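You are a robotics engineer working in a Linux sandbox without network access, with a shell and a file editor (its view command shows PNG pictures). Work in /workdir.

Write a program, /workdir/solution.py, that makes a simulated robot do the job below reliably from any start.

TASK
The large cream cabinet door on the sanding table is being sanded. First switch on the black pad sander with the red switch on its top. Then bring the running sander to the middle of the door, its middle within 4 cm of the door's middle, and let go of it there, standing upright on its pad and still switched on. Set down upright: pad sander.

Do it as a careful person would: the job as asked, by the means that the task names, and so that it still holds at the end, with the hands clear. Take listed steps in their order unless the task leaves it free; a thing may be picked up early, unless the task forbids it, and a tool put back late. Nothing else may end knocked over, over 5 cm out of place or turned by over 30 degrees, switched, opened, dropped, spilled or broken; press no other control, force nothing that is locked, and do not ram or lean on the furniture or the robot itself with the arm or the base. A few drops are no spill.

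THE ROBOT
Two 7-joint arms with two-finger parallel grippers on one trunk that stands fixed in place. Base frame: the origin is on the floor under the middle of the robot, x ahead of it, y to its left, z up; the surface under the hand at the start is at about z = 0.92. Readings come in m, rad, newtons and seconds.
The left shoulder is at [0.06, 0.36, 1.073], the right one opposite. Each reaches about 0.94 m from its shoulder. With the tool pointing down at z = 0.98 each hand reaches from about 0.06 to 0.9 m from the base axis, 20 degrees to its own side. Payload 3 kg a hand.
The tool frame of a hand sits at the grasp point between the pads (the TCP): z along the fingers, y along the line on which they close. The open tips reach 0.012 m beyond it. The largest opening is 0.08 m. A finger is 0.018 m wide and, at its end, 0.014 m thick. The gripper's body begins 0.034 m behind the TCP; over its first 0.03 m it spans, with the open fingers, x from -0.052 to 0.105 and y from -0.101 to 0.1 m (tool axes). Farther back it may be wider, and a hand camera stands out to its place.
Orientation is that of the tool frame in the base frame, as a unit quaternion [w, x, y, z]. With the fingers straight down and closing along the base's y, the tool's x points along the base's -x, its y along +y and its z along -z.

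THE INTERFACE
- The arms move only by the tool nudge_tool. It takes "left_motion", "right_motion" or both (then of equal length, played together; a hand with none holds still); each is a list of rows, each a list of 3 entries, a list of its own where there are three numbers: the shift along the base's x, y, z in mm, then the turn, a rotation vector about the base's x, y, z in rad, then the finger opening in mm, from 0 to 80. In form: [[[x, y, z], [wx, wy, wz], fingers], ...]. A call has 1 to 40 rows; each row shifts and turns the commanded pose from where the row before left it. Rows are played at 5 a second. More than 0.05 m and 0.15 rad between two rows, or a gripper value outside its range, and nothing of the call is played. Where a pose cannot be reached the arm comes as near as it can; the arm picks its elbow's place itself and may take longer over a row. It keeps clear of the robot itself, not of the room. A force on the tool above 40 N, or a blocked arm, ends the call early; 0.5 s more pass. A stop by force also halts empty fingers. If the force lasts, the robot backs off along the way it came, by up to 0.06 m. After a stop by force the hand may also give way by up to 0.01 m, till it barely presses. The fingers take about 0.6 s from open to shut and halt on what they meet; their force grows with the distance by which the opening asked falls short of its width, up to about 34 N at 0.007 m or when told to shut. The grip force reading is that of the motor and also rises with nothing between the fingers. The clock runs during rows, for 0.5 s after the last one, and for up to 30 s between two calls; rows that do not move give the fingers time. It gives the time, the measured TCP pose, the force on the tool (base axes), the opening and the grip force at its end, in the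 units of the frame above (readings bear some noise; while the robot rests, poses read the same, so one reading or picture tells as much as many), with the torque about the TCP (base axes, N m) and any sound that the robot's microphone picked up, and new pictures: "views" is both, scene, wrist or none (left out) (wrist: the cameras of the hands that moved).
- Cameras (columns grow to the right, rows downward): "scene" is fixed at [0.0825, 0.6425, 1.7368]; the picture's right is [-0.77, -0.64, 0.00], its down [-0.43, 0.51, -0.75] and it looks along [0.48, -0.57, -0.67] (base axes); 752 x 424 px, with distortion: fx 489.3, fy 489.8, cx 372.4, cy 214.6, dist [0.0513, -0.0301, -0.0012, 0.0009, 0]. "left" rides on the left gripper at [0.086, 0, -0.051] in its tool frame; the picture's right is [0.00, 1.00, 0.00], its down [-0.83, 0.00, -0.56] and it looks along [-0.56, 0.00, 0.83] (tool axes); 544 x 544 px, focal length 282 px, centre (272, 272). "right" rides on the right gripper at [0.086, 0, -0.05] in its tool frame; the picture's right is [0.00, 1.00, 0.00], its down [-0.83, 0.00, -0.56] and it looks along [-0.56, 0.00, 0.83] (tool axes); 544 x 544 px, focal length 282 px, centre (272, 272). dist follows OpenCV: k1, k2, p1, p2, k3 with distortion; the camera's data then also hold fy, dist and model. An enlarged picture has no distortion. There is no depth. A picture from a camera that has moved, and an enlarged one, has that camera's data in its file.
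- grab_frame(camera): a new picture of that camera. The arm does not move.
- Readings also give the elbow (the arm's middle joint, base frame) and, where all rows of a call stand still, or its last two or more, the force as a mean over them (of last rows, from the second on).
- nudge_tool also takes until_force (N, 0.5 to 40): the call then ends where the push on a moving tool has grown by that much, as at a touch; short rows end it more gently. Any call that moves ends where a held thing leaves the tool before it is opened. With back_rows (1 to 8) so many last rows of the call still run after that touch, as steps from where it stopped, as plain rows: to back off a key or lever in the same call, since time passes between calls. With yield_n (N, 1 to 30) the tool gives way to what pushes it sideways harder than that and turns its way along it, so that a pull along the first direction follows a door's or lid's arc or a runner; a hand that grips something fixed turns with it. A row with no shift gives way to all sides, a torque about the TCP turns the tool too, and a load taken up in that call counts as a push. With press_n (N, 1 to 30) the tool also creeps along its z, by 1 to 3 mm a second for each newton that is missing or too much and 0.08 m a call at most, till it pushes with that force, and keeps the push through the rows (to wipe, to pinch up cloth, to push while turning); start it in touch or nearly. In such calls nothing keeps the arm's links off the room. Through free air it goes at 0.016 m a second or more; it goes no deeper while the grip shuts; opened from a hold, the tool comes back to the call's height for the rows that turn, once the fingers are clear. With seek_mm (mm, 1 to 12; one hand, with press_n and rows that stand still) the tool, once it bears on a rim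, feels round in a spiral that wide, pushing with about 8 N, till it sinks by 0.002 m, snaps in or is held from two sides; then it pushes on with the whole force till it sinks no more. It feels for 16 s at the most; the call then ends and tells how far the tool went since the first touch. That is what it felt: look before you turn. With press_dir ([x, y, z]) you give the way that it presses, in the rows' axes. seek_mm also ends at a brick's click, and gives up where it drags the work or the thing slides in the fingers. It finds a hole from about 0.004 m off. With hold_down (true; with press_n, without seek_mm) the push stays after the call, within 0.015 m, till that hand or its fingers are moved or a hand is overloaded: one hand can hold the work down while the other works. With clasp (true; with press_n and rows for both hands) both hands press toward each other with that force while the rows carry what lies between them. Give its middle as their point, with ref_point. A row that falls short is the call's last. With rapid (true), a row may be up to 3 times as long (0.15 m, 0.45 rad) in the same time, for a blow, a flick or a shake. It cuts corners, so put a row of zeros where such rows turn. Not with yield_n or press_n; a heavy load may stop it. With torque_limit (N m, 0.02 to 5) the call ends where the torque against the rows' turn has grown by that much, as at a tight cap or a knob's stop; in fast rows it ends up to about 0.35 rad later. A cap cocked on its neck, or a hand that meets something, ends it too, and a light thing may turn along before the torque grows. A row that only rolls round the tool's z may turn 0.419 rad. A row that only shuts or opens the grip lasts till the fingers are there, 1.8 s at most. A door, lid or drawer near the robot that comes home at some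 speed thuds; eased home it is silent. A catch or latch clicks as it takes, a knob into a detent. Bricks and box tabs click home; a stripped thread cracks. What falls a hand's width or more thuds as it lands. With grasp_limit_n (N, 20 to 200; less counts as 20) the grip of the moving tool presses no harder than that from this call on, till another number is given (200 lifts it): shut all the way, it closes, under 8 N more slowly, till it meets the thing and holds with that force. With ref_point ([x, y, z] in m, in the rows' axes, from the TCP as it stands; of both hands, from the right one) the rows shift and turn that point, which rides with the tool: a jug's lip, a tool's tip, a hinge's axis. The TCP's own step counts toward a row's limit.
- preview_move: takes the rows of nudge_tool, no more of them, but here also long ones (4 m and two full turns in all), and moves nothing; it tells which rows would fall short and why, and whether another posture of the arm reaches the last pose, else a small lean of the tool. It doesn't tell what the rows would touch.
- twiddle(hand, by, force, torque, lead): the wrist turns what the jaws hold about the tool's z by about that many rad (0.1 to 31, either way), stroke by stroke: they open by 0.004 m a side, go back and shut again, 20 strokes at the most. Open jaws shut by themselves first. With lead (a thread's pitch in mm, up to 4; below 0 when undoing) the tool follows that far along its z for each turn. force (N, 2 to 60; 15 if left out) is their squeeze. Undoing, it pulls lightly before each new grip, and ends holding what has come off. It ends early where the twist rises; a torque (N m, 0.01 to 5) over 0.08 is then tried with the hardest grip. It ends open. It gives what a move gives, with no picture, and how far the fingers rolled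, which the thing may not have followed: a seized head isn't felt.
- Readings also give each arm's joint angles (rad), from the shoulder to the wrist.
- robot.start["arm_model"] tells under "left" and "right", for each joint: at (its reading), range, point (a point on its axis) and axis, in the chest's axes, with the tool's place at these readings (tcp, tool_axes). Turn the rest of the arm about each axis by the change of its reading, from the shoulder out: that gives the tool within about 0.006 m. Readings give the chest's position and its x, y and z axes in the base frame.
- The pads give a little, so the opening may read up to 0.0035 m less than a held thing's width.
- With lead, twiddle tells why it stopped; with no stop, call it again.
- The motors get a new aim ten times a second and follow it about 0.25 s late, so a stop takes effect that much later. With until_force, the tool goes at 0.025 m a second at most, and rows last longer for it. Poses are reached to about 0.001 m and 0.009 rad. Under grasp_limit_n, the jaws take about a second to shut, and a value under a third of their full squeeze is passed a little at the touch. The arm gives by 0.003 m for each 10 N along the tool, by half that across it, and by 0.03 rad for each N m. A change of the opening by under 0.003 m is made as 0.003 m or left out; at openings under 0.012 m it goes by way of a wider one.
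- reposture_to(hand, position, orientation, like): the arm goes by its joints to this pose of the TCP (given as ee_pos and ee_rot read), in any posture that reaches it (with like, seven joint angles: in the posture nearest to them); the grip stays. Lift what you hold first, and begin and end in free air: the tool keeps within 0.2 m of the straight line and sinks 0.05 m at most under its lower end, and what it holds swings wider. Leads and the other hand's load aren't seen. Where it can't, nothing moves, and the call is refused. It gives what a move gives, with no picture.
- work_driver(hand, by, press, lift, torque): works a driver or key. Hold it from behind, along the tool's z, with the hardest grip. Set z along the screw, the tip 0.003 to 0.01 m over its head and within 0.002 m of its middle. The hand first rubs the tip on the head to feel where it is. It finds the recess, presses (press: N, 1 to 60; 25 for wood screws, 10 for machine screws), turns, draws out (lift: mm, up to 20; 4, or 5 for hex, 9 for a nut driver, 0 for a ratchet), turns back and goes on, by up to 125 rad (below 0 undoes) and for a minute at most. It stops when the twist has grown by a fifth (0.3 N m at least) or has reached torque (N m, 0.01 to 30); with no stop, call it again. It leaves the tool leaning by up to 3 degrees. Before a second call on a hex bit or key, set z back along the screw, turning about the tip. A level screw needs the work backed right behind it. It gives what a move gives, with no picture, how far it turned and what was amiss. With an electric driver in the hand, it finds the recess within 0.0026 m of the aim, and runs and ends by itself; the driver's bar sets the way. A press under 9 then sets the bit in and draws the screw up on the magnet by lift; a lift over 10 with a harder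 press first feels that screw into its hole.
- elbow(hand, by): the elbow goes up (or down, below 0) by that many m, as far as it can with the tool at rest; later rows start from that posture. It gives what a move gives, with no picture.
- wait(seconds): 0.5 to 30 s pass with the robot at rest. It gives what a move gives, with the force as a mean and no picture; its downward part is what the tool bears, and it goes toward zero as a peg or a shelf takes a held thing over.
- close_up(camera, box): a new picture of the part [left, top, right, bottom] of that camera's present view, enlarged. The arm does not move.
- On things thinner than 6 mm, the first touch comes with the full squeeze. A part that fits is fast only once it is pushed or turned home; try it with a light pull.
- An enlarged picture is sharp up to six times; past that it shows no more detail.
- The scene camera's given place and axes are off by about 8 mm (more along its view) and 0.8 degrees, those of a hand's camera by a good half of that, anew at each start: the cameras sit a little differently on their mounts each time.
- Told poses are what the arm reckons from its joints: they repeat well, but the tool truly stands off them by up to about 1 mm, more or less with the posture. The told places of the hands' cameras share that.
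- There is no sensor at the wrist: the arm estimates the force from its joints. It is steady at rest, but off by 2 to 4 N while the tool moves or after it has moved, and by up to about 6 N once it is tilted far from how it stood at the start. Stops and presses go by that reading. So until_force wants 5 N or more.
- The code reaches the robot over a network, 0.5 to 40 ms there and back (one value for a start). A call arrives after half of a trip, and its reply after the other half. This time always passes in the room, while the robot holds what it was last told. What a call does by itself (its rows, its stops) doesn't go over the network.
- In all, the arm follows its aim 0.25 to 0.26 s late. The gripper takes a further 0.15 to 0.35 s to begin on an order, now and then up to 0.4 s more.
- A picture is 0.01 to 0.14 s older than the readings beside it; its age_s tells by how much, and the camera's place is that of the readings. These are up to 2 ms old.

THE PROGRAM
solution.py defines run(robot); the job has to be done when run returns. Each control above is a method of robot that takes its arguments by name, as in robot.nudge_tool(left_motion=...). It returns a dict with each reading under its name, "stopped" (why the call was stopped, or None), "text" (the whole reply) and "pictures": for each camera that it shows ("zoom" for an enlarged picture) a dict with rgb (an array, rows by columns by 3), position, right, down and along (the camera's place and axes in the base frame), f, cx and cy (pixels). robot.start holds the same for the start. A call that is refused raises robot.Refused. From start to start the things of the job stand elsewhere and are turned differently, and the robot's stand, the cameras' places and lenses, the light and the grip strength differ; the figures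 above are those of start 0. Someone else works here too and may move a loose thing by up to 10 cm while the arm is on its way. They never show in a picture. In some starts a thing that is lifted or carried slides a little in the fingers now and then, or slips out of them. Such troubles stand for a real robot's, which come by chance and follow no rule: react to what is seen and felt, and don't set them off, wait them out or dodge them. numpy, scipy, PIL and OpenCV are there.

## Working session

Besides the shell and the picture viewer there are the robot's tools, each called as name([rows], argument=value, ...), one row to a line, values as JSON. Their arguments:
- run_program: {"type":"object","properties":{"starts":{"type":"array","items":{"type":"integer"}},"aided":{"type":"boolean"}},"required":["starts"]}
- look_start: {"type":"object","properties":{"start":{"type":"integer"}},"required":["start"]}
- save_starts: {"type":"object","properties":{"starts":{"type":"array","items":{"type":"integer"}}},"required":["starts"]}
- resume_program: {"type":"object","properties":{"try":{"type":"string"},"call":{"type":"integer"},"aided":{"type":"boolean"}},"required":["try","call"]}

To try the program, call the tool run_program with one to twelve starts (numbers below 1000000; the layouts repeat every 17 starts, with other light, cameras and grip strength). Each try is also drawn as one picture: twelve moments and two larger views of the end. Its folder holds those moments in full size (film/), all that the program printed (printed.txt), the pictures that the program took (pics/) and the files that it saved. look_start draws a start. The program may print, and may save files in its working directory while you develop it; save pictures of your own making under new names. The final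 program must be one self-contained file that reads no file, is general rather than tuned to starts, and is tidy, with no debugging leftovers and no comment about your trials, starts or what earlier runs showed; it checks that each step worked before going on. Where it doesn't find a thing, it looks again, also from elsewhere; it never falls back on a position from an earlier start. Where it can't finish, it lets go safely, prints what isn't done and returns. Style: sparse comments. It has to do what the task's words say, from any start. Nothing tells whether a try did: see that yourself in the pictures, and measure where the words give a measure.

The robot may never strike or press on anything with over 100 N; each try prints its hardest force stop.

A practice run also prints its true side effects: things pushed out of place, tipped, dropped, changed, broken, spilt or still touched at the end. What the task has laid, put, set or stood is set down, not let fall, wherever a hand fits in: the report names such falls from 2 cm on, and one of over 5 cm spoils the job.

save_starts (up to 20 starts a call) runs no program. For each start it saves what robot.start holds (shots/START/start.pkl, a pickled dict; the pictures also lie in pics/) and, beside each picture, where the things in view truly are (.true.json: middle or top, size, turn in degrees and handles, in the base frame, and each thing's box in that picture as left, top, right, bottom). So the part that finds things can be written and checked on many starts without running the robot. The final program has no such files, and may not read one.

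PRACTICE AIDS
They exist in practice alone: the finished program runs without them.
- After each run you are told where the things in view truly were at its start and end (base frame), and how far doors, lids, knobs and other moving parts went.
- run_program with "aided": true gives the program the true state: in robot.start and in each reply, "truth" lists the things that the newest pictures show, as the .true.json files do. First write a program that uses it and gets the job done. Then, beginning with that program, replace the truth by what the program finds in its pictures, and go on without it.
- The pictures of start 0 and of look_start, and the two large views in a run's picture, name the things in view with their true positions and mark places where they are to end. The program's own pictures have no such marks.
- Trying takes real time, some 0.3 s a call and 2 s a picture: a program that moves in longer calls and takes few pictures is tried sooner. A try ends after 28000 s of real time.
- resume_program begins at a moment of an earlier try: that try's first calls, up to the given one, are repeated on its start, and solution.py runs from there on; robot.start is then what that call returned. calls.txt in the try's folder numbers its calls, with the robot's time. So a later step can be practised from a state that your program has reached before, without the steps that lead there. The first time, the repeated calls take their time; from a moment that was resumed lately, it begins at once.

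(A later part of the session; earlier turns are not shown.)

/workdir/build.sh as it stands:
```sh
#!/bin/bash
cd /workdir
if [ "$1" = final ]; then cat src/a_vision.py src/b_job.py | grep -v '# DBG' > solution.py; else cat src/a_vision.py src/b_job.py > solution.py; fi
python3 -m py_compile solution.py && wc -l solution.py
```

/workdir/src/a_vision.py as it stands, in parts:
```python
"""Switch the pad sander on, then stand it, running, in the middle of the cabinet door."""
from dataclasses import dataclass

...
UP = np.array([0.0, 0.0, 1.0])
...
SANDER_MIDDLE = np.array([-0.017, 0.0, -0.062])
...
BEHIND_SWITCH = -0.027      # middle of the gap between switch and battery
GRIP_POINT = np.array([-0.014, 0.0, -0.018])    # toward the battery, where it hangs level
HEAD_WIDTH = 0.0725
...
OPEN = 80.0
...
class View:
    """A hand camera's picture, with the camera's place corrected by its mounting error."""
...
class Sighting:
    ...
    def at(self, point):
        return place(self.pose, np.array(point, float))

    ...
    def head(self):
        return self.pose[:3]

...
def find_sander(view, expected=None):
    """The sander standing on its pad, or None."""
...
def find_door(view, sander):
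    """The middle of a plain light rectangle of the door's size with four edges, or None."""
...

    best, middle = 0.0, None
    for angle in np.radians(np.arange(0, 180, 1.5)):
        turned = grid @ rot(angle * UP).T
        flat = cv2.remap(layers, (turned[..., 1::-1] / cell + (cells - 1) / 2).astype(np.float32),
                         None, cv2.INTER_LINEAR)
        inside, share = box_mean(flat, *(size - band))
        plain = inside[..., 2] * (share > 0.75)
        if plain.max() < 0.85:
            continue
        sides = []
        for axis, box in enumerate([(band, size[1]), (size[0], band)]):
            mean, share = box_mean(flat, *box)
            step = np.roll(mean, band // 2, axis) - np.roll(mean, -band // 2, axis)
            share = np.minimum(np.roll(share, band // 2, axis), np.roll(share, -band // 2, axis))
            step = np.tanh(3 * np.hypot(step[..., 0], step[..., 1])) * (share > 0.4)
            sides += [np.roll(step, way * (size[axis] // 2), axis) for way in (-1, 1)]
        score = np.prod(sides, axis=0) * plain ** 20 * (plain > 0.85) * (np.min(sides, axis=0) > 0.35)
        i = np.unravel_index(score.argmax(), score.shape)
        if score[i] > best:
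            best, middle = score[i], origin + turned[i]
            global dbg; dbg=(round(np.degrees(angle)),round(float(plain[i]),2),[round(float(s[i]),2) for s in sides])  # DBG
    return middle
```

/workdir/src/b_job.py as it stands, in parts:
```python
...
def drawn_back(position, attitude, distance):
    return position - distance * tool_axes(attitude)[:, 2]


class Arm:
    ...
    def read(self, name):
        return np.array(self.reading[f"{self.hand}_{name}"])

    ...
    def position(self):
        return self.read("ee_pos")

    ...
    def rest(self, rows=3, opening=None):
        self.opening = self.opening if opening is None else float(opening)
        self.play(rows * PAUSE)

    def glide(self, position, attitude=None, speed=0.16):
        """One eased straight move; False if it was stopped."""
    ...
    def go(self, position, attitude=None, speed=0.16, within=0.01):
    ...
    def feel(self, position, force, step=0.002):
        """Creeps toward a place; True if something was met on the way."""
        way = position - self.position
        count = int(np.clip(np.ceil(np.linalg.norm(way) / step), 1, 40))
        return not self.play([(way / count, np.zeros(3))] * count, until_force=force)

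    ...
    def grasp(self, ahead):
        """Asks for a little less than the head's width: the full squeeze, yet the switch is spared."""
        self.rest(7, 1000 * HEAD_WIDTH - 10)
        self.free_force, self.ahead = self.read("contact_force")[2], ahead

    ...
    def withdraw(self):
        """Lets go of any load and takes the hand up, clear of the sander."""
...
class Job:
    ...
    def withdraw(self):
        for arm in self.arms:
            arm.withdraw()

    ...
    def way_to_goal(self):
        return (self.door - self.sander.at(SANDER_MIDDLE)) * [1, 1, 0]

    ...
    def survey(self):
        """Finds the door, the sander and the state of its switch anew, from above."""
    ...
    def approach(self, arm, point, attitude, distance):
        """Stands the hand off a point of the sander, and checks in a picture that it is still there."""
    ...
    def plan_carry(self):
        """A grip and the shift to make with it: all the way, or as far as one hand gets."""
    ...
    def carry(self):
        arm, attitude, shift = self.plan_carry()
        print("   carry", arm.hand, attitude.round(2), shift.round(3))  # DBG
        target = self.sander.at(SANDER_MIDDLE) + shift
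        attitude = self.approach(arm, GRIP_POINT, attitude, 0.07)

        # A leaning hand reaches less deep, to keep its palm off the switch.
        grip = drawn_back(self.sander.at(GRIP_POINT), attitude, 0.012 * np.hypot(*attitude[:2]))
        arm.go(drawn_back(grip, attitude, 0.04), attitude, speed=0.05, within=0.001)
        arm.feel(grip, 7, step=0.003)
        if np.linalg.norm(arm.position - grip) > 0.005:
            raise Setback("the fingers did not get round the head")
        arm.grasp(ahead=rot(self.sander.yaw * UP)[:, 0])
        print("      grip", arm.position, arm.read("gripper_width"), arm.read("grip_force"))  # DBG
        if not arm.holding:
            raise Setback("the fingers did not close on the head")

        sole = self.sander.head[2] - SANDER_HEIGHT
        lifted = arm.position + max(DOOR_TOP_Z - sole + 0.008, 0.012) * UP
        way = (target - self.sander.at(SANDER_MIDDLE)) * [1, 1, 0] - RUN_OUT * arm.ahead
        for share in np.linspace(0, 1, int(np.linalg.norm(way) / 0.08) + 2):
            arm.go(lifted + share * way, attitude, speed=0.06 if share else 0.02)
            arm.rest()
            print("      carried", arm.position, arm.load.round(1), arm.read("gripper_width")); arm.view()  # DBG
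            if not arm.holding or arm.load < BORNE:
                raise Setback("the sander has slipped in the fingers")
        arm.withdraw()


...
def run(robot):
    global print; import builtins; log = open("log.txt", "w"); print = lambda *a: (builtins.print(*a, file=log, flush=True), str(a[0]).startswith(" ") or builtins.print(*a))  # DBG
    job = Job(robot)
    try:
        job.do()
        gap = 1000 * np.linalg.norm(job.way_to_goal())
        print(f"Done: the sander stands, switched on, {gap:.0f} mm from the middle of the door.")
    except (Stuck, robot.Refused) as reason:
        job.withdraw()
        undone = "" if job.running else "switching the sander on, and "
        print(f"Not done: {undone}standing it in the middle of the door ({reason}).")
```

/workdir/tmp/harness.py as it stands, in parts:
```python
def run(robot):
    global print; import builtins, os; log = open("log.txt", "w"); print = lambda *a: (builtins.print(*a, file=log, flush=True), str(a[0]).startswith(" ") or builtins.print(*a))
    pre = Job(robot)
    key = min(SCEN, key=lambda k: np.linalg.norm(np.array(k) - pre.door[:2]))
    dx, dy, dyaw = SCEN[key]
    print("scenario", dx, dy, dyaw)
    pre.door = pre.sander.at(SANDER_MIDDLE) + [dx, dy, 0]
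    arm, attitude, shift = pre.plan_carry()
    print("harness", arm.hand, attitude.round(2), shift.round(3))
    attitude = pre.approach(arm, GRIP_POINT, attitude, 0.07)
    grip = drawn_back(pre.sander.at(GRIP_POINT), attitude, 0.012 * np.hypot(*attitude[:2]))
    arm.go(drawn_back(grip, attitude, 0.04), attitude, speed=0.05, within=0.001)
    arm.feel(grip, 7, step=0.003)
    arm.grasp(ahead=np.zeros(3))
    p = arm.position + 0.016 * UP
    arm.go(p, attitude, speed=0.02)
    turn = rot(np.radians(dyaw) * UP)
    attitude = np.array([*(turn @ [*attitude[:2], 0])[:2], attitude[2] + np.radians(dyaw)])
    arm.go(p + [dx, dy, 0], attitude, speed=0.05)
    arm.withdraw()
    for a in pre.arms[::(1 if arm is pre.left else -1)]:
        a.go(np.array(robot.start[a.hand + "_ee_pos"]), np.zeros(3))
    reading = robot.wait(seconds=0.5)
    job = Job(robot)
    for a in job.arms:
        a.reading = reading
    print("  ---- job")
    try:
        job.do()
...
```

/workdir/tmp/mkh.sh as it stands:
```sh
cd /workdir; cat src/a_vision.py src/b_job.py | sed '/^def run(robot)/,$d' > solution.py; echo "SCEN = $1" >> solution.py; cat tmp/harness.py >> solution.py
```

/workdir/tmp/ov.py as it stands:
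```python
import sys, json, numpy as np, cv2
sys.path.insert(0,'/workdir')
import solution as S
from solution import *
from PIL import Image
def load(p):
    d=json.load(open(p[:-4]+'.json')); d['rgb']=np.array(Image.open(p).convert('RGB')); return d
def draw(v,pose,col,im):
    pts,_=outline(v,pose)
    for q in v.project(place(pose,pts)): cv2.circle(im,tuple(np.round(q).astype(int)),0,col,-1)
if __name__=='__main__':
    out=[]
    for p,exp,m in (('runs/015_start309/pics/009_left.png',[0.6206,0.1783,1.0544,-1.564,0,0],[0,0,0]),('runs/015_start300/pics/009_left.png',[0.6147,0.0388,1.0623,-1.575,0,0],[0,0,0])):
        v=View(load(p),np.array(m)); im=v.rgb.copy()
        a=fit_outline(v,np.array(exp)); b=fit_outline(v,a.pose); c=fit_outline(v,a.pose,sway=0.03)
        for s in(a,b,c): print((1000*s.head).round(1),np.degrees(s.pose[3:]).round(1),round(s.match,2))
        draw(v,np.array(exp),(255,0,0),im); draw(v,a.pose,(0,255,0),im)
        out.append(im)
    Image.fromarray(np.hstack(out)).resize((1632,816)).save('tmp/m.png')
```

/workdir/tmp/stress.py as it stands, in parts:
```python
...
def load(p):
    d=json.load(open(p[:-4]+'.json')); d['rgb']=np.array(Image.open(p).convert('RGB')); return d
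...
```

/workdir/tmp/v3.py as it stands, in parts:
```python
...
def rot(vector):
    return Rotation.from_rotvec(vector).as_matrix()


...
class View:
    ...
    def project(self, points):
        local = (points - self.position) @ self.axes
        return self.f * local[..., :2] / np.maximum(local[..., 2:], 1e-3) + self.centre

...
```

View /workdir/tmp/m.png

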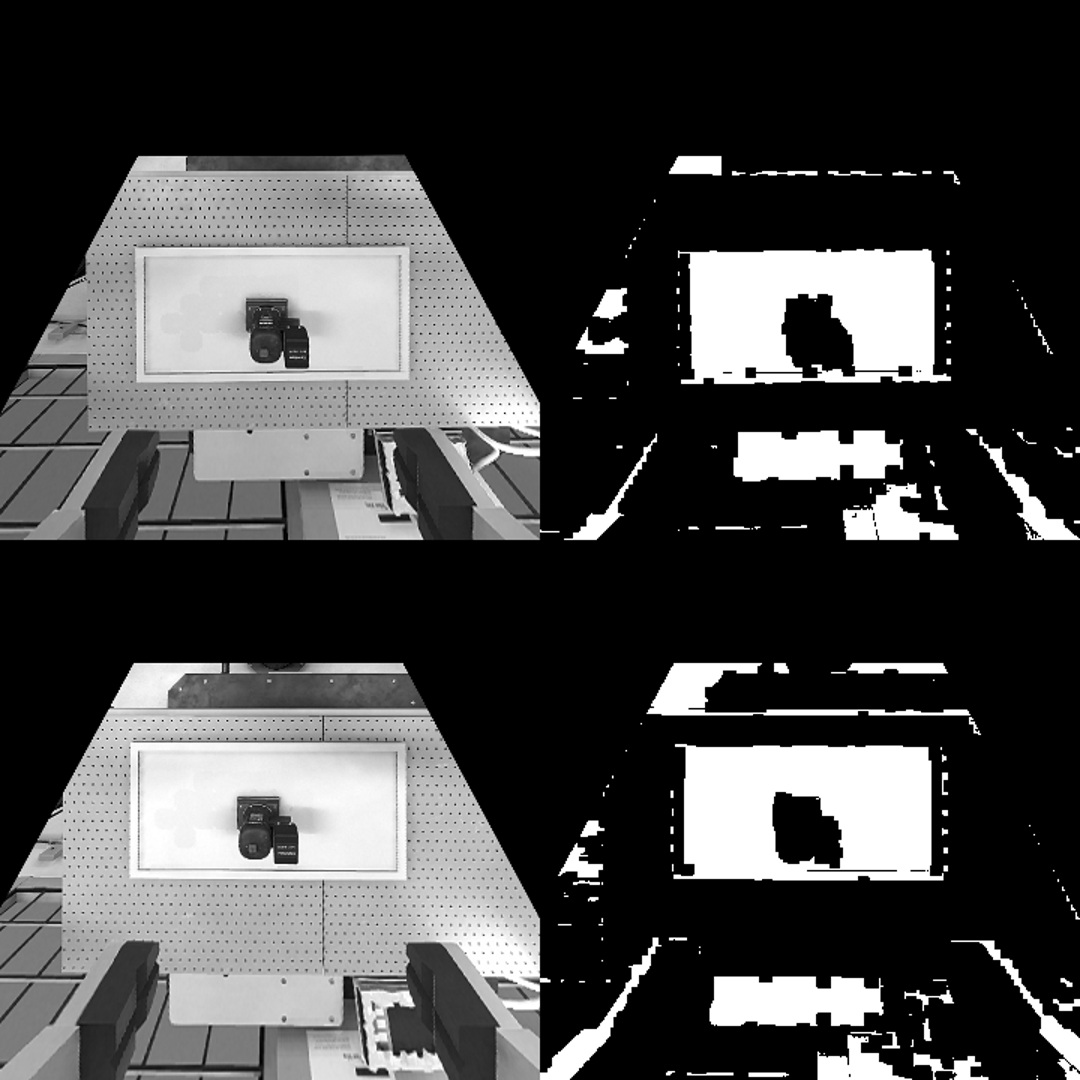

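```bash
cd /workdir; sed -i 's/plain.max() < 0.85/plain.max() < 0.7/; s/(plain > 0.85)/(plain > 0.7)/' src/a_vision.py; ./build.sh; OMP_NUM_THREADS=1 python3 tmp/stress.py solution.py 2 | tail -1; cat > tmp/testd2.py <<'E'
import sys,glob,json; sys.path.insert(0,'/workdir'); sys.path.insert(0,'/workdir/tmp')
import solution as S, numpy as np, cv2
from ov import load
from multiprocessing import Pool
cv2.setNumThreads(1)
def one(p):
    L=int(p.split('/')[1].split('start')[-1])%17
    door=[np.array(e['centre']) for e in json.load(open(f'shots/{L}/pics/000_right.true.json'))['things'] if e['name']=='large cabinet door'][0]
    v=S.View(load(p),np.zeros(3)); s=S.find_sander(v); m=S.find_door(v,s)
    return p,None if m is None else round(1000*np.linalg.norm((m-door)[:2]))
ps=sorted(glob.glob('shots/*/pics/000_right.png')+glob.glob('shots/*/pics/000_left.png')+glob.glob('runs/009_start206/pics/1[4-9]*t.png'))
with Pool(2) as P: R=P.map(one,ps)
print('right',[e for p,e in R if 'right' in p]); print('left',[e for p,e in R if 'left' in p])
E
OMP_NUM_THREADS=1 python3 tmp/testd2.py
```

```text
723 solution.py
80 missing [15  0  0] max [16.3 20.9  1.3] mean [7.4 2.8 0.2]
right [6, 5, 8, 6, 5, 6, 9, 6, 5, 4, 11, 4, 6, 6, 9, 6, 11, 2, 19, 7, 6, 13, 4, 7, 9, 9, 10, 7, 27, 15, 15, 11, 9, 3, 3, 6, 7, 14, 7, 9, 7, 6, 7, 3]
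left [None, None, None, None, None, None, None, None, None, None, None, None, None, None, None, None, 32, None, None, None, None, None, None, None, None, None, 3, None, None, None, None, None, None, None, None, None, None, None, None, None, None, None, None]
```

```bash
cd /workdir; cat >> tmp/testd2.py <<'E'
out=[]
for p,e in R:
    if e and e>16:
        v=S.View(load(p),np.zeros(3)); s=S.find_sander(v); m=S.find_door(v,s); print(p,e,m,S.dbg, v.position)
        im=v.rgb.copy(); a=np.radians(S.dbg[0])
        c=np.array([[1,1,0],[1,-1,0],[-1,-1,0],[-1,1,0]])*[*S.DOOR_SIZE/2,0]@S.rot(a*S.UP).T+m
        cv2.polylines(im,[np.round(v.project(c)).astype(np.int32)],True,(255,0,0)); out.append(im)
cv2.imwrite('tmp/m.png',np.hstack(out)[...,::-1])
E
OMP_NUM_THREADS=1 python3 tmp/testd2.py | tail -n +3
```

```text
shots/107/pics/000_left.png 32 [ 0.66931674 -0.23462136  0.941     ] (96, 0.9, [0.48, 0.75, 0.46, 0.36]) [0.2386 0.0831 1.4749]
shots/108/pics/000_right.png 19 [ 0.632  -0.0502  0.941 ] (90, 0.92, [0.83, 0.87, 0.88, 0.86]) [ 0.3916 -0.0762  1.3828]
shots/117/pics/000_right.png 27 [ 0.73480323 -0.13324634  0.941     ] (82, 0.89, [0.39, 0.49, 0.39, 0.37]) [ 0.4617 -0.2411  1.3849]
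```

View /workdir/tmp/m.png

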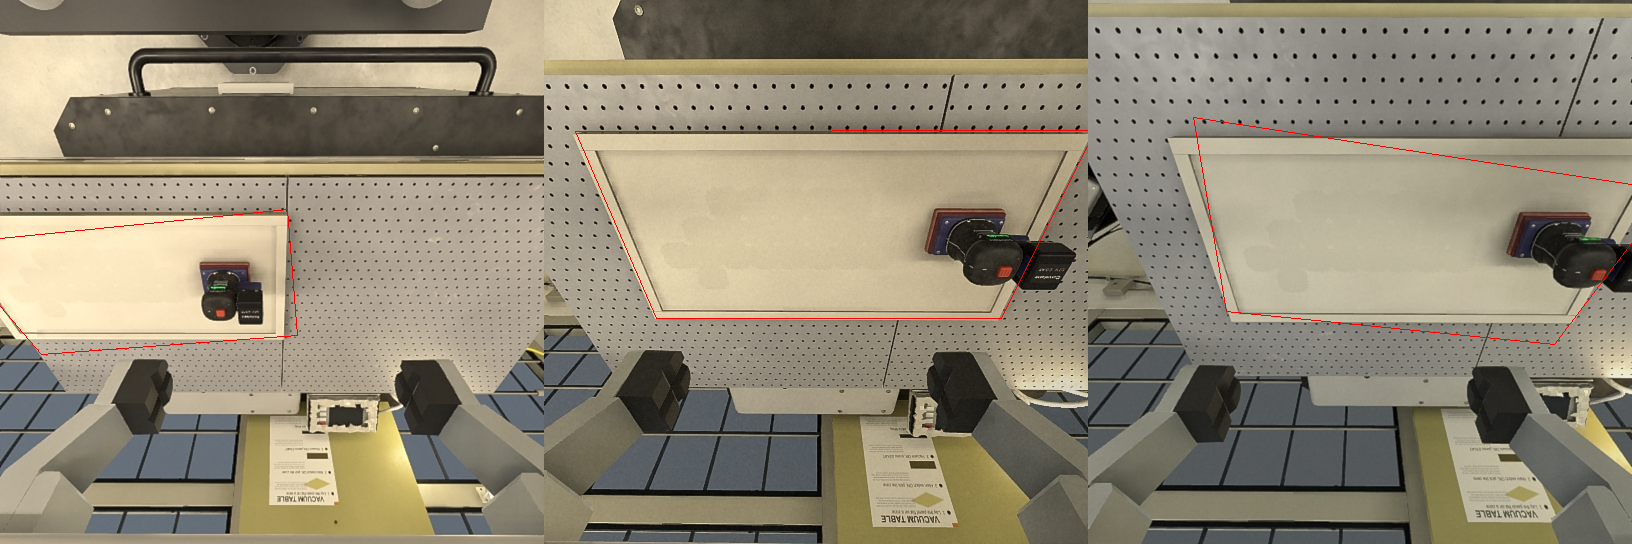

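```bash
cd /workdir; python3 - <<'E'
p='src/a_vision.py'; s=open(p).read()
s=s.replace('''        score = np.prod(sides, axis=0) * plain ** 20 * (plain > 0.7) * (np.min(sides, axis=0) > 0.35)
''','''        edged = np.prod(sides, axis=0)
        score = edged * plain ** 20 * (edged > 0.1) * (plain > 0.7)
''')
open(p,'w').write(s)
p='src/b_job.py'; s=open(p).read()
s=s.replace('''        job.withdraw()
        undone =''','''        with suppress(robot.Refused):
            job.withdraw()
        undone =''')
open(p,'w').write(s)
p='src/a_vision.py'; s=open(p).read()
s=s.replace('from dataclasses import dataclass','from contextlib import suppress\nfrom dataclasses import dataclass')
open(p,'w').write(s)
E
./build.sh; sed -i '/^out=\[\]/,$d' tmp/testd2.py; OMP_NUM_THREADS=1 python3 tmp/testd2.py;  OMP_NUM_THREADS=1 python3 tmp/stress.py solution.py 1 | tail -3
bash tmp/mkh.sh '{(0.773,-0.05):(0.08,0,0),(0.757,-0.15):(0.09,0.0,0),(0.75,-0.119):(0.08,0.03,15),(0.7,-0.029):(0.08,-0.05,-15),(0.65,-0.048):(-0.07,0.07,10),(0.53,-0.05):(-0.1,0,0)}'; python3 -m py_compile solution.py
```

```text
726 solution.py
right [6, 5, 8, 6, 5, 6, 9, 6, 5, 4, 11, 4, 6, 6, 9, 6, 11, 2, 19, 7, 6, 13, 4, 7, 9, 9, 10, 7, None, 15, 15, 11, 9, 3, 3, 6, 7, 14, 7, 9, 7, 6, 7, 3]
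left [None, None, None, None, None, None, None, None, None, None, None, None, None, None, None, None, None, None, None, None, None, None, None, None, None, None, 3, None, None, None, None, None, None, None, None, None, None, None, None, None, None, None, None]
015_start303/pics/101_right.png [ nan  3.  -0.3] gain 1.25 blur 0.77 noise 1.4
80 missing [1 0 0] max [17.1 12.7  0.6] mean [7.2 2.3 0.2]
```

run_program(starts=[301,320,310,315,309,307])

```text
start 301: the program crashed; ended at 27 s after 15 calls; force stops 0; side effects: sander/battery is still touched; picture: runs/017_start301/film.png
truly, at the start (base frame, m): sander switch middle [0.727, 0.086, 1.062], slid to 0.0 (shut 0.0, open 0.01); pad sander middle [0.727, 0.096, 0.997], turned -90.0 degrees; large cabinet door middle [0.757, -0.15, 0.93], turned -90.0 degrees; sander battery middle [0.727, 0.144, 1.05], turned -90.0 degrees
truly, at the end (base frame, m): sander switch middle [0.725, 0.066, 1.062], slid to 0.0 (shut 0.0, open 0.01); pad sander middle [0.726, 0.076, 0.997], turned -93.0 degrees; large cabinet door middle [0.757, -0.15, 0.93], turned -90.0 degrees; sander battery middle [0.729, 0.124, 1.05], turned -93.0 degrees
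truly, parts that move: sander switch slides from 0 (shut) to 10 (open) mm: 0 at the start, 0 to 0 on the way, 0 at the end
scenario 0.09 0.0 0
harness left [ 0.   -0.1  -1.56] [0.058 0.    0.   ]
Traceback (most recent call last):
  File "solution.py", line 731, in run
    arm.go(p, attitude, speed=0.02)
    ~~~~~~^^^^^^^^^^^^^^^^^^^^^^^^^
  File "solution.py", line 422, in go
    raise Setback(self.reading["stopped"].split(";")[0])
<run_path>.Setback: stopped in row 6 (left hand): the held thing left the tool

start 320: the program ran to its end; ended at 209 s after 109 calls; force stops 0; side effects: none; picture: runs/017_start320/film.png
truly, at the start (base frame, m): sander switch middle [0.743, 0.186, 1.062], slid to 0.0 (shut 0.0, open 0.01); pad sander middle [0.743, 0.196, 0.997], turned -90.0 degrees; large cabinet door middle [0.773, -0.05, 0.93], turned -90.0 degrees
truly, at the end (base frame, m): sander switch middle [0.772, -0.069, 1.062], slid to 0.01 (shut 0.0, open 0.01); pad sander middle [0.774, -0.049, 0.997], turned -96.0 degrees; large cabinet door middle [0.773, -0.05, 0.93], turned -90.0 degrees; sander battery middle [0.779, -0.001, 1.05], turned -96.0 degrees
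truly, parts that move: sander switch slides from 0 (shut) to 10 (open) mm: 0 at the start, 0 to 10 on the way, 10 at the end
scenario 0.08 0 0
harness left [-0.   -0.1  -1.58] [0.068 0.    0.   ]
Looking again: the sander has moved.
Done: 10 mm

start 310: the program crashed; ended at 28 s after 15 calls; force stops 0; side effects: none; picture: runs/017_start310/film.png
truly, at the start (base frame, m): sander switch middle [0.72, 0.117, 1.062], slid to 0.0 (shut 0.0, open 0.01); pad sander middle [0.72, 0.127, 0.997], turned -90.0 degrees; large cabinet door middle [0.75, -0.119, 0.93], turned -90.0 degrees; sander battery middle [0.72, 0.175, 1.05], turned -90.0 degrees
truly, at the end (base frame, m): sander switch middle [0.721, 0.115, 1.062], slid to 0.0 (shut 0.0, open 0.01); pad sander middle [0.721, 0.125, 0.997], turned -90.0 degrees; large cabinet door middle [0.75, -0.119, 0.93], turned -90.0 degrees; sander battery middle [0.721, 0.173, 1.05], turned -90.0 degrees
truly, parts that move: sander switch slides from 0 (shut) to 10 (open) mm: 0 at the start, 0 to 0 on the way, 0 at the end
scenario 0.08 0.03 15
harness left [ 0.   -0.   -1.57] [0.056 0.021 0.   ]
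Traceback (most recent call last):
  File "solution.py", line 731, in run
    arm.go(p, attitude, speed=0.02)
    ~~~~~~^^^^^^^^^^^^^^^^^^^^^^^^^
  File "solution.py", line 422, in go
    raise Setback(self.reading["stopped"].split(";")[0])
<run_path>.Setback: stopped in row 6 (left hand): the held thing left the tool

start 315: the program ran to its end; ended at 160 s after 84 calls; force stops 0; side effects: none; picture: runs/017_start315/film.png
truly, at the start (base frame, m): sander switch middle [0.67, 0.207, 1.062], slid to 0.0 (shut 0.0, open 0.01); pad sander middle [0.67, 0.217, 0.997], turned -90.0 degrees; large cabinet door middle [0.7, -0.029, 0.93], turned -90.0 degrees; sander battery middle [0.67, 0.265, 1.05], turned -90.0 degrees
truly, at the end (base frame, m): sander switch middle [0.69, -0.037, 1.062], slid to 0.0099 (shut 0.0, open 0.01); pad sander middle [0.696, -0.018, 0.997], turned -106.0 degrees; large cabinet door middle [0.7, -0.029, 0.93], turned -90.0 degrees; sander battery middle [0.709, 0.028, 1.05], turned -106.0 degrees
truly, parts that move: sander switch slides from 0 (shut) to 10 (open) mm: 0 at the start, 0 to 10 on the way, 9.9 at the end
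scenario 0.08 -0.05 -15
harness left [ 0.25 -0.   -1.58] [ 0.08 -0.05  0.  ]
Looking again: the sander has moved.
Done: 8 mm

start 309: the program ran to its end; ended at 169 s after 91 calls; force stops 0; side effects: none; picture: runs/017_start309/film.png
truly, at the start (base frame, m): sander switch middle [0.62, 0.188, 1.062], slid to 0.0 (shut 0.0, open 0.01); pad sander middle [0.62, 0.198, 0.997], turned -90.0 degrees; large cabinet door middle [0.65, -0.048, 0.93], turned -90.0 degrees; sander battery middle [0.62, 0.246, 1.05], turned -90.0 degrees
truly, at the end (base frame, m): sander switch middle [0.655, -0.073, 1.062], slid to 0.01 (shut 0.0, open 0.01); pad sander middle [0.652, -0.053, 0.997], turned -81.0 degrees; large cabinet door middle [0.65, -0.048, 0.93], turned -90.0 degrees; sander battery middle [0.644, -0.006, 1.05], turned -81.0 degrees
truly, parts that move: sander switch slides from 0 (shut) to 10 (open) mm: 0 at the start, 0 to 10 on the way, 10 at the end
scenario -0.07 0.07 10
harness right [ 0.25 -0.    1.56] [-0.07  0.07  0.  ]
Looking again: the sander has moved.
Done: 8 mm

start 307: the program ran to its end; ended at 169 s after 91 calls; force stops 0; side effects: none; picture: runs/017_start307/film.png
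truly, at the start (base frame, m): sander switch middle [0.5, 0.186, 1.062], slid to 0.0 (shut 0.0, open 0.01); pad sander middle [0.5, 0.196, 0.997], turned -90.0 degrees; large cabinet door middle [0.53, -0.05, 0.93], turned -90.0 degrees; sander battery middle [0.5, 0.244, 1.05], turned -90.0 degrees
truly, at the end (base frame, m): sander switch middle [0.526, -0.065, 1.062], slid to 0.01 (shut 0.0, open 0.01); pad sander middle [0.527, -0.045, 0.997], turned -92.0 degrees; large cabinet door middle [0.53, -0.05, 0.93], turned -90.0 degrees; sander battery middle [0.529, 0.003, 1.05], turned -92.0 degrees
truly, parts that move: sander switch slides from 0 (shut) to 10 (open) mm: 0 at the start, 0 to 10 on the way, 10 at the end
scenario -0.1 0 0
harness right [ 0.25 -0.    1.57] [-0.1  0.   0. ]
Looking again: the sander has moved.
Done: 6 mm
```

```bash
cd /workdir; cat runs/017_start310/log.txt runs/017_start301/log.txt; cat runs/017_start310/calls.txt | tr '\n' ';'
cat src/a_vision.py src/b_job.py | sed '/^def run(robot)/,$d' > solution.py; cat >> solution.py <<'E'
def run(robot):
    global print; import builtins; log = open("log.txt", "w"); print = lambda *a: (builtins.print(*a, file=log, flush=True), str(a[0]).startswith(" ") or builtins.print(*a))
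    job = Job(robot); arm = job.left
    for k, (gx, gz, pitch) in enumerate([(-14,-18,0),(-14,-22,0),(-9,-18,0),(-14,-18,0.2),(-14,-14,0),(-9,-22,0),(-14,-18,0),(-14,-22,0),(-9,-18,0)]):
        ahead, across, _ = rot(job.sander.yaw * UP).T
        attitude = np.array([*(pitch * across)[:2], job.sander.yaw])
        point = np.array([gx, 0, gz]) / 1000
        try:
            attitude = job.approach(arm, point, attitude, 0.07)
        except Setback as e:
            attitude = job.approach(arm, point, np.array([*attitude[:2], job.sander.yaw]), 0.07)
        grip = job.sander.at(point); grip[2] = 1.059 + point[2]
        arm.go(drawn_back(grip, attitude, 0.04), attitude, speed=0.05, within=0.001)
        arm.feel(grip, 7, step=0.003)
        arm.grasp(ahead=np.zeros(3)); z0 = arm.position[2]; w0 = arm.read("gripper_width"); f = arm.read("grip_force"); h = job.sander.head.copy()
        ok = arm.glide(arm.position + 0.015 * UP, attitude, speed=0.02); arm.rest(); l1 = arm.load
        if ok: ok = arm.glide(arm.position + [-0.03, 0, 0], attitude, speed=0.06) and arm.glide(arm.position + [0.03, 0, 0], attitude, speed=0.06); arm.rest()
        l2 = arm.load; w = arm.read("gripper_width")
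        if l2 > 4: arm.feel(arm.position - 0.03 * UP, 6, step=0.0015)
        print("T", gx, gz, pitch, "F", f, "zhead", h[2].round(4), "z0", z0, "w", w0, w, "loads", l1.round(), l2.round(), "slid", round(1000 * (arm.position[2] - z0), 1), ok)
        arm.free_force = None; arm.rest(6, OPEN); arm.withdraw()
E
```

```text
scenario 0.08 0.03 15
harness left [ 0.   -0.   -1.57] [0.056 0.021 0.   ]
   look left 8.9 [ 715.5  111.  1068.1] [-89.8   0.1   0.1] m 0.97 slide 0.3
   look left 11.3 [ 717.2  114.3 1067.8] [-89.8   0.3   0.3] m 0.97 slide -0.1
   look left 14.4 [ 718.5  114.5 1067.6] [-89.9  -0.1   0.1] m 0.90 slide 0.1
   look left 17.0 [ 720.5  114.9 1068.2] [-90.   -0.4  -0.1] m 0.97 slide -0.1
      mount [-1.  -0.5  6.7] 0.5
   look left 18.5 [ 719.3  111.3 1062.8] [-90.1  -0.   -0. ] m 0.94 slide -0.3
      stop: 28.2 row 6 (left hand): the held thing left the tool; the comman [-0.9  0.1  1.3] 0.0574
scenario 0.09 0.0 0
harness left [ 0.   -0.1  -1.56] [0.058 0.    0.   ]
   look left 8.6 [ 729.    75.3 1061. ] [-89.4   0.2   0.6] m 0.98 slide 0.4
   look left 11.1 [ 729.3   75.5 1062.8] [-89.7   0.1   0.8] m 0.96 slide 0.3
   look left 14.1 [ 724.8   74.5 1061.8] [-89.5   0.5   0.2] m 0.95 slide 0.1
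   look left 16.8 [ 722.1   76.8 1061.3] [-89.7   0.   -0. ] m 0.97 slide 0.2
      mount [ 4.3 -2.6 -1.4] 0.2
   look left 18.2 [ 726.5   79.8 1062.2] [-89.8   0.1  -0. ] m 0.93 slide 0.4
      stop: 27.5 row 6 (left hand): the held thing left the tool; the comman [-2.6  0.5  0.6] 0.0633
1 5.8 s nudge_tool;2 8.9 s nudge_tool;3 8.9 s grab_frame;4 11.3 s nudge_tool;5 11.3 s grab_frame;6 14.4 s nudge_tool;7 14.4 s grab_frame;8 17.0 s nudge_tool;9 17.1 s grab_frame;10 18.5 s nudge_tool;11 18.5 s grab_frame;12 19.9 s nudge_tool;13 23.3 s nudge_tool;14 25.6 s nudge_tool;15 28.2 s nudge_tool;
```

run_program(starts=[310,301,309])

```text
start 310: the program ran to its end; ended at 217 s after 138 calls; force stops 0; side effects: none; picture: runs/018_start310/film.png
truly, at the start (base frame, m): sander switch middle [0.72, 0.117, 1.062], slid to 0.0 (shut 0.0, open 0.01); pad sander middle [0.72, 0.127, 0.997], turned -90.0 degrees; large cabinet door middle [0.75, -0.119, 0.93], turned -90.0 degrees; sander battery middle [0.72, 0.175, 1.05], turned -90.0 degrees
truly, at the end (base frame, m): sander switch middle [0.726, 0.026, 1.062], slid to 0.0 (shut 0.0, open 0.01); pad sander middle [0.726, 0.036, 0.997], turned -90.0 degrees; large cabinet door middle [0.75, -0.119, 0.93], turned -90.0 degrees; sander battery middle [0.727, 0.084, 1.05], turned -90.0 degrees
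truly, parts that move: sander switch slides from 0 (shut) to 10 (open) mm: 0 at the start, 0 to 0 on the way, 0 at the end
T -14 -18 0 F 26.1 zhead 1.0626 z0 1.0407 w 0.0722 0.0722 loads 12.0 11.0 slid 5.4 True
T -14 -22 0 F 25.9 zhead 1.0625 z0 1.0362 w 0.0722 0.0722 loads 12.0 12.0 slid 0.1 True
T -9 -18 0 F 26.6 zhead 1.0628 z0 1.0411 w 0.0724 0.0724 loads 12.0 12.0 slid 0.0 True
T -14 -18 0.2 F 25.7 zhead 1.0626 z0 1.0403 w 0.0722 0.0622 loads 2.0 2.0 slid 15.9 False
T -14 -14 0 F 26.0 zhead 1.0625 z0 1.0438 w 0.0722 0.0722 loads 12.0 11.0 slid 0.4 True
T -9 -22 0 F 26.1 zhead 1.0629 z0 1.0364 w 0.0724 0.0724 loads 12.0 12.0 slid 10.3 True
T -14 -18 0 F 26.3 zhead 1.0627 z0 1.0412 w 0.0722 0.0722 loads 10.0 10.0 slid 0.0 True
T -14 -22 0 F 26.0 zhead 1.0622 z0 1.0361 w 0.0724 0.0724 loads 11.0 11.0 slid 0.2 True
T -9 -18 0 F 25.8 zhead 1.0627 z0 1.0422 w 0.0724 0.0725 loads 10.0 10.0 slid 11.5 True

start 301: the program crashed; ended at 85 s after 57 calls; force stops 0; side effects: none; picture: runs/018_start301/film.png
truly, at the start (base frame, m): sander switch middle [0.727, 0.086, 1.062], slid to 0.0 (shut 0.0, open 0.01); pad sander middle [0.727, 0.096, 0.997], turned -90.0 degrees; large cabinet door middle [0.757, -0.15, 0.93], turned -90.0 degrees; sander battery middle [0.727, 0.144, 1.05], turned -90.0 degrees
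truly, at the end (base frame, m): sander switch middle [0.728, 0.023, 1.062], slid to 0.0 (shut 0.0, open 0.01); pad sander middle [0.729, 0.033, 0.997], turned -92.0 degrees; large cabinet door middle [0.757, -0.15, 0.93], turned -90.0 degrees; sander battery middle [0.731, 0.081, 1.05], turned -92.0 degrees
truly, parts that move: sander switch slides from 0 (shut) to 10 (open) mm: 0 at the start, 0 to 0 on the way, 0 at the end
T -14 -18 0 F 23.8 zhead 1.0619 z0 1.0405 w 0.0722 0.0633 loads 4.0 4.0 slid 16.1 False
T -14 -22 0 F 23.5 zhead 1.0621 z0 1.0368 w 0.0725 0.0725 loads 13.0 12.0 slid 0.3 True
T -9 -18 0 F 23.8 zhead 1.0617 z0 1.0418 w 0.0725 0.0725 loads 13.0 13.0 slid 14.3 True
Traceback (most recent call last):
  File "solution.py", line 723, in run
    attitude = job.approach(arm, point, attitude, 0.07)
  File "solution.py", line 598, in approach
    self.look(arm, 0.03)
    ~~~~~~~~~^^^^^^^^^^^
  File "solution.py", line 565, in look
    raise Setback("the sander has moved")
<run_path>.Setback: the sander has moved

During handling of the above exception, another exception occurred:

Traceback (most recent call last):
  File "solution.py", line 725, in run
    attitude = job.approach(arm, point, np.array([*attitude[:2], job.sander.yaw]), 0.07)
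  File "solution.py", line 603, in approach
    arm.go(drawn_back(self.sander.at(point), attitude, distance), attitude, speed=0.1)
    ~~~~~~^^^^^^^^^^^^^^^^^^^^^^^^^^^^^^^^^^^^^^^^^^^^^^^^^^^^^^^^^^^^^^^^^^^^^^^^^^^^
  File "solution.py", line 426, in go
    raise Setback(f"the {self.hand} arm fell short")
<run_path>.Setback: the left arm fell short

start 309: the program ran to its end; ended at 230 s after 144 calls; force stops 0; side effects: none; picture: runs/018_start309/film.png
truly, at the start (base frame, m): sander switch middle [0.62, 0.188, 1.062], slid to 0.0 (shut 0.0, open 0.01); pad sander middle [0.62, 0.198, 0.997], turned -90.0 degrees; large cabinet door middle [0.65, -0.048, 0.93], turned -90.0 degrees; sander battery middle [0.62, 0.246, 1.05], turned -90.0 degrees
truly, at the end (base frame, m): sander switch middle [0.634, 0.128, 1.062], slid to 0.0 (shut 0.0, open 0.01); pad sander middle [0.634, 0.138, 0.997], turned -92.0 degrees; large cabinet door middle [0.65, -0.048, 0.93], turned -90.0 degrees; sander battery middle [0.636, 0.186, 1.05], turned -92.0 degrees
truly, parts that move: sander switch slides from 0 (shut) to 10 (open) mm: 0 at the start, 0 to 0 on the way, 0 at the end
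T -14 -18 0 F 25.6 zhead 1.0611 z0 1.0414 w 0.0722 0.0722 loads 10.0 10.0 slid 0.3 True
T -14 -22 0 F 25.9 zhead 1.0611 z0 1.0377 w 0.0722 0.0722 loads 10.0 10.0 slid 0.0 True
T -9 -18 0 F 26.3 zhead 1.061 z0 1.0402 w 0.0725 0.0725 loads 4.0 5.0 slid -0.4 True
T -14 -18 0.2 F 25.9 zhead 1.0607 z0 1.041 w 0.0722 0.0722 loads 12.0 11.0 slid 0.3 True
T -14 -14 0 F 26.0 zhead 1.0612 z0 1.0447 w 0.0722 0.0722 loads 11.0 11.0 slid 1.1 True
T -9 -22 0 F 26.7 zhead 1.0609 z0 1.0373 w 0.0725 0.0725 loads 9.0 11.0 slid 14.2 True
T -14 -18 0 F 25.5 zhead 1.0601 z0 1.0415 w 0.0722 0.0722 loads 10.0 12.0 slid 0.1 True
T -14 -22 0 F 26.2 zhead 1.0601 z0 1.0364 w 0.0725 0.0725 loads 10.0 8.0 slid 0.6 True
T -9 -18 0 F 26.5 zhead 1.0608 z0 1.0401 w 0.0725 0.0725 loads 13.0 13.0 slid 2.6 True
```

```bash
cd /workdir; sed -i 's/GRIP_POINT = np.array(\[-0.014, 0.0, -0.018\])/GRIP_POINT = np.array([-0.014, 0.0, -0.021])/' src/a_vision.py; sed -i 's/0.012 \* np.hypot(\*attitude\[:2\])/0.017 * np.hypot(*attitude[:2])/; s/np.linalg.norm(arm.position - grip) > 0.005/np.linalg.norm(arm.position - grip) > 0.008/' src/b_job.py
python3 - <<'E'
s=open('/workdir/tmp/harness.py').read()
a=s.index('    arm, attitude, shift = pre.plan_carry()'); b=s.index('    for a in pre.arms[::')
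s=s[:a]+'''    goal = pre.door.copy()
    for _ in range(4):
        pre.door = goal
        if np.linalg.norm(pre.way_to_goal()) < 0.02: break
        try:
            pre.door = pre.sander.at(SANDER_MIDDLE) + [0.001, 0, 0]
            arm, attitude = pre.left, np.array([0, -0.2, pre.sander.yaw])
            attitude = pre.approach(arm, GRIP_POINT, attitude, 0.07)
            grip = drawn_back(pre.sander.at(GRIP_POINT), attitude, 0.017 * np.hypot(*attitude[:2]))
            arm.go(drawn_back(grip, attitude, 0.04), attitude, speed=0.05, within=0.001)
            arm.feel(grip, 7, step=0.003)
            arm.grasp(ahead=np.zeros(3))
            p = arm.position + 0.013 * UP
            arm.go(p, attitude, speed=0.02)
            arm.go(p + (goal - pre.sander.at(SANDER_MIDDLE)) * [1, 1, 0], attitude, speed=0.05)
        except Setback as e:
            print("harness:", e)
        pre.withdraw(); pre.door = goal + [-0.06, -0.24, 0]; pre.survey()
    arm = pre.right
'''+s[b:]
open('/workdir/tmp/harness.py','w').write(s)
E
bash tmp/mkh.sh '{(0.773,-0.05):(0.085,-0.03,0),(0.757,-0.15):(0.1,0.0,0),(0.75,-0.119):(0.095,0.0,0)}'; python3 -m py_compile solution.py
```

```text
(no output)
```

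run_program(starts=[301,310,318,337])

```text
start 301: the program ran to its end; ended at 181 s after 90 calls; force stops 0; side effects: none; picture: runs/019_start301/film.png
truly, at the start (base frame, m): sander switch middle [0.727, 0.086, 1.062], slid to 0.0 (shut 0.0, open 0.01); pad sander middle [0.727, 0.096, 0.997], turned -90.0 degrees; large cabinet door middle [0.757, -0.15, 0.93], turned -90.0 degrees; sander battery middle [0.727, 0.144, 1.05], turned -90.0 degrees
truly, at the end (base frame, m): sander switch middle [0.843, 0.061, 1.062], slid to 0.01 (shut 0.0, open 0.01); pad sander middle [0.843, 0.081, 0.997], turned -89.0 degrees; large cabinet door middle [0.757, -0.15, 0.93], turned -90.0 degrees
truly, parts that move: sander switch slides from 0 (shut) to 10 (open) mm: 0 at the start, 0 to 10 on the way, 10 at the end
scenario 0.1 0.0 0
harness: the left arm fell short
harness: the left arm fell short
harness: the left arm fell short
Looking again: the sander has moved.
Not done: (the sander or the door's middle is out of reach).

start 310: the program ran to its end; ended at 616 s after 300 calls; force stops 0; side effects: none; picture: runs/019_start310/film.png
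truly, at the start (base frame, m): sander switch middle [0.72, 0.117, 1.062], slid to 0.0 (shut 0.0, open 0.01); pad sander middle [0.72, 0.127, 0.997], turned -90.0 degrees; large cabinet door middle [0.75, -0.119, 0.93], turned -90.0 degrees; sander battery middle [0.72, 0.175, 1.05], turned -90.0 degrees
truly, at the end (base frame, m): sander switch middle [0.835, 0.044, 1.062], slid to 0.0099 (shut 0.0, open 0.01); pad sander middle [0.836, 0.064, 0.997], turned -95.0 degrees; large cabinet door middle [0.75, -0.119, 0.93], turned -90.0 degrees
truly, parts that move: sander switch slides from 0 (shut) to 10 (open) mm: 0 at the start, 0 to 10 on the way, 9.9 at the end
scenario 0.095 0.0 0
Looking again: the sander has moved.
Looking again: the fingers did not close on the head.
Looking again: the fingers did not close on the head.
Looking again: the fingers did not close on the head.
Looking again: the fingers did not close on the head.
Looking again: the fingers did not close on the head.
Looking again: the fingers did not close on the head.
Looking again: the fingers did not close on the head.
Looking again: the fingers did not close on the head.
Looking again: the fingers did not close on the head.
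Looking again: the fingers did not close on the head.
Looking again: the fingers did not close on the head.
Looking again: the fingers did not close on the head.
Looking again: the fingers did not close on the head.
Looking again: the fingers did not close on the head.
Looking again: the fingers did not close on the head.
Looking again: the fingers did not close on the head.
Looking again: the fingers did not close on the head.
Not done: (too many attempts came to nothing).

start 318: the program ran to its end; ended at 272 s after 145 calls; force stops 0; side effects: none; picture: runs/019_start318/film.png
truly, at the start (base frame, m): sander switch middle [0.727, 0.086, 1.062], slid to 0.0 (shut 0.0, open 0.01); pad sander middle [0.727, 0.096, 0.997], turned -90.0 degrees; large cabinet door middle [0.757, -0.15, 0.93], turned -90.0 degrees; sander battery middle [0.727, 0.144, 1.05], turned -90.0 degrees
truly, at the end (base frame, m): sander switch middle [0.755, -0.179, 1.062], slid to 0.01 (shut 0.0, open 0.01); pad sander middle [0.755, -0.159, 0.997], turned -91.0 degrees; large cabinet door middle [0.757, -0.15, 0.93], turned -90.0 degrees; sander battery middle [0.756, -0.111, 1.05], turned -91.0 degrees
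truly, parts that move: sander switch slides from 0 (shut) to 10 (open) mm: 0 at the start, 0 to 10 on the way, 10 at the end
scenario 0.1 0.0 0
Looking again: the sander has moved.
Looking again: the fingers did not close on the head.
Looking again: the sander does not stay put.
Looking again: the fingers did not close on the head.
Looking again: the fingers did not close on the head.
Done: 8 mm

start 337: the program ran to its end; ended at 176 s after 87 calls; force stops 0; side effects: none; picture: runs/019_start337/film.png
truly, at the start (base frame, m): sander switch middle [0.743, 0.186, 1.062], slid to 0.0 (shut 0.0, open 0.01); pad sander middle [0.743, 0.196, 0.997], turned -90.0 degrees; large cabinet door middle [0.773, -0.05, 0.93], turned -90.0 degrees; sander battery middle [0.743, 0.244, 1.05], turned -90.0 degrees
truly, at the end (base frame, m): sander switch middle [0.771, -0.066, 1.062], slid to 0.01 (shut 0.0, open 0.01); pad sander middle [0.772, -0.046, 0.997], turned -94.0 degrees; large cabinet door middle [0.773, -0.05, 0.93], turned -90.0 degrees; sander battery middle [0.775, 0.002, 1.05], turned -94.0 degrees
truly, parts that move: sander switch slides from 0 (shut) to 10 (open) mm: 0 at the start, 0 to 10 on the way, 10 at the end
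scenario 0.085 -0.03 0
Looking again: the sander has moved.
Done: 5 mm
```

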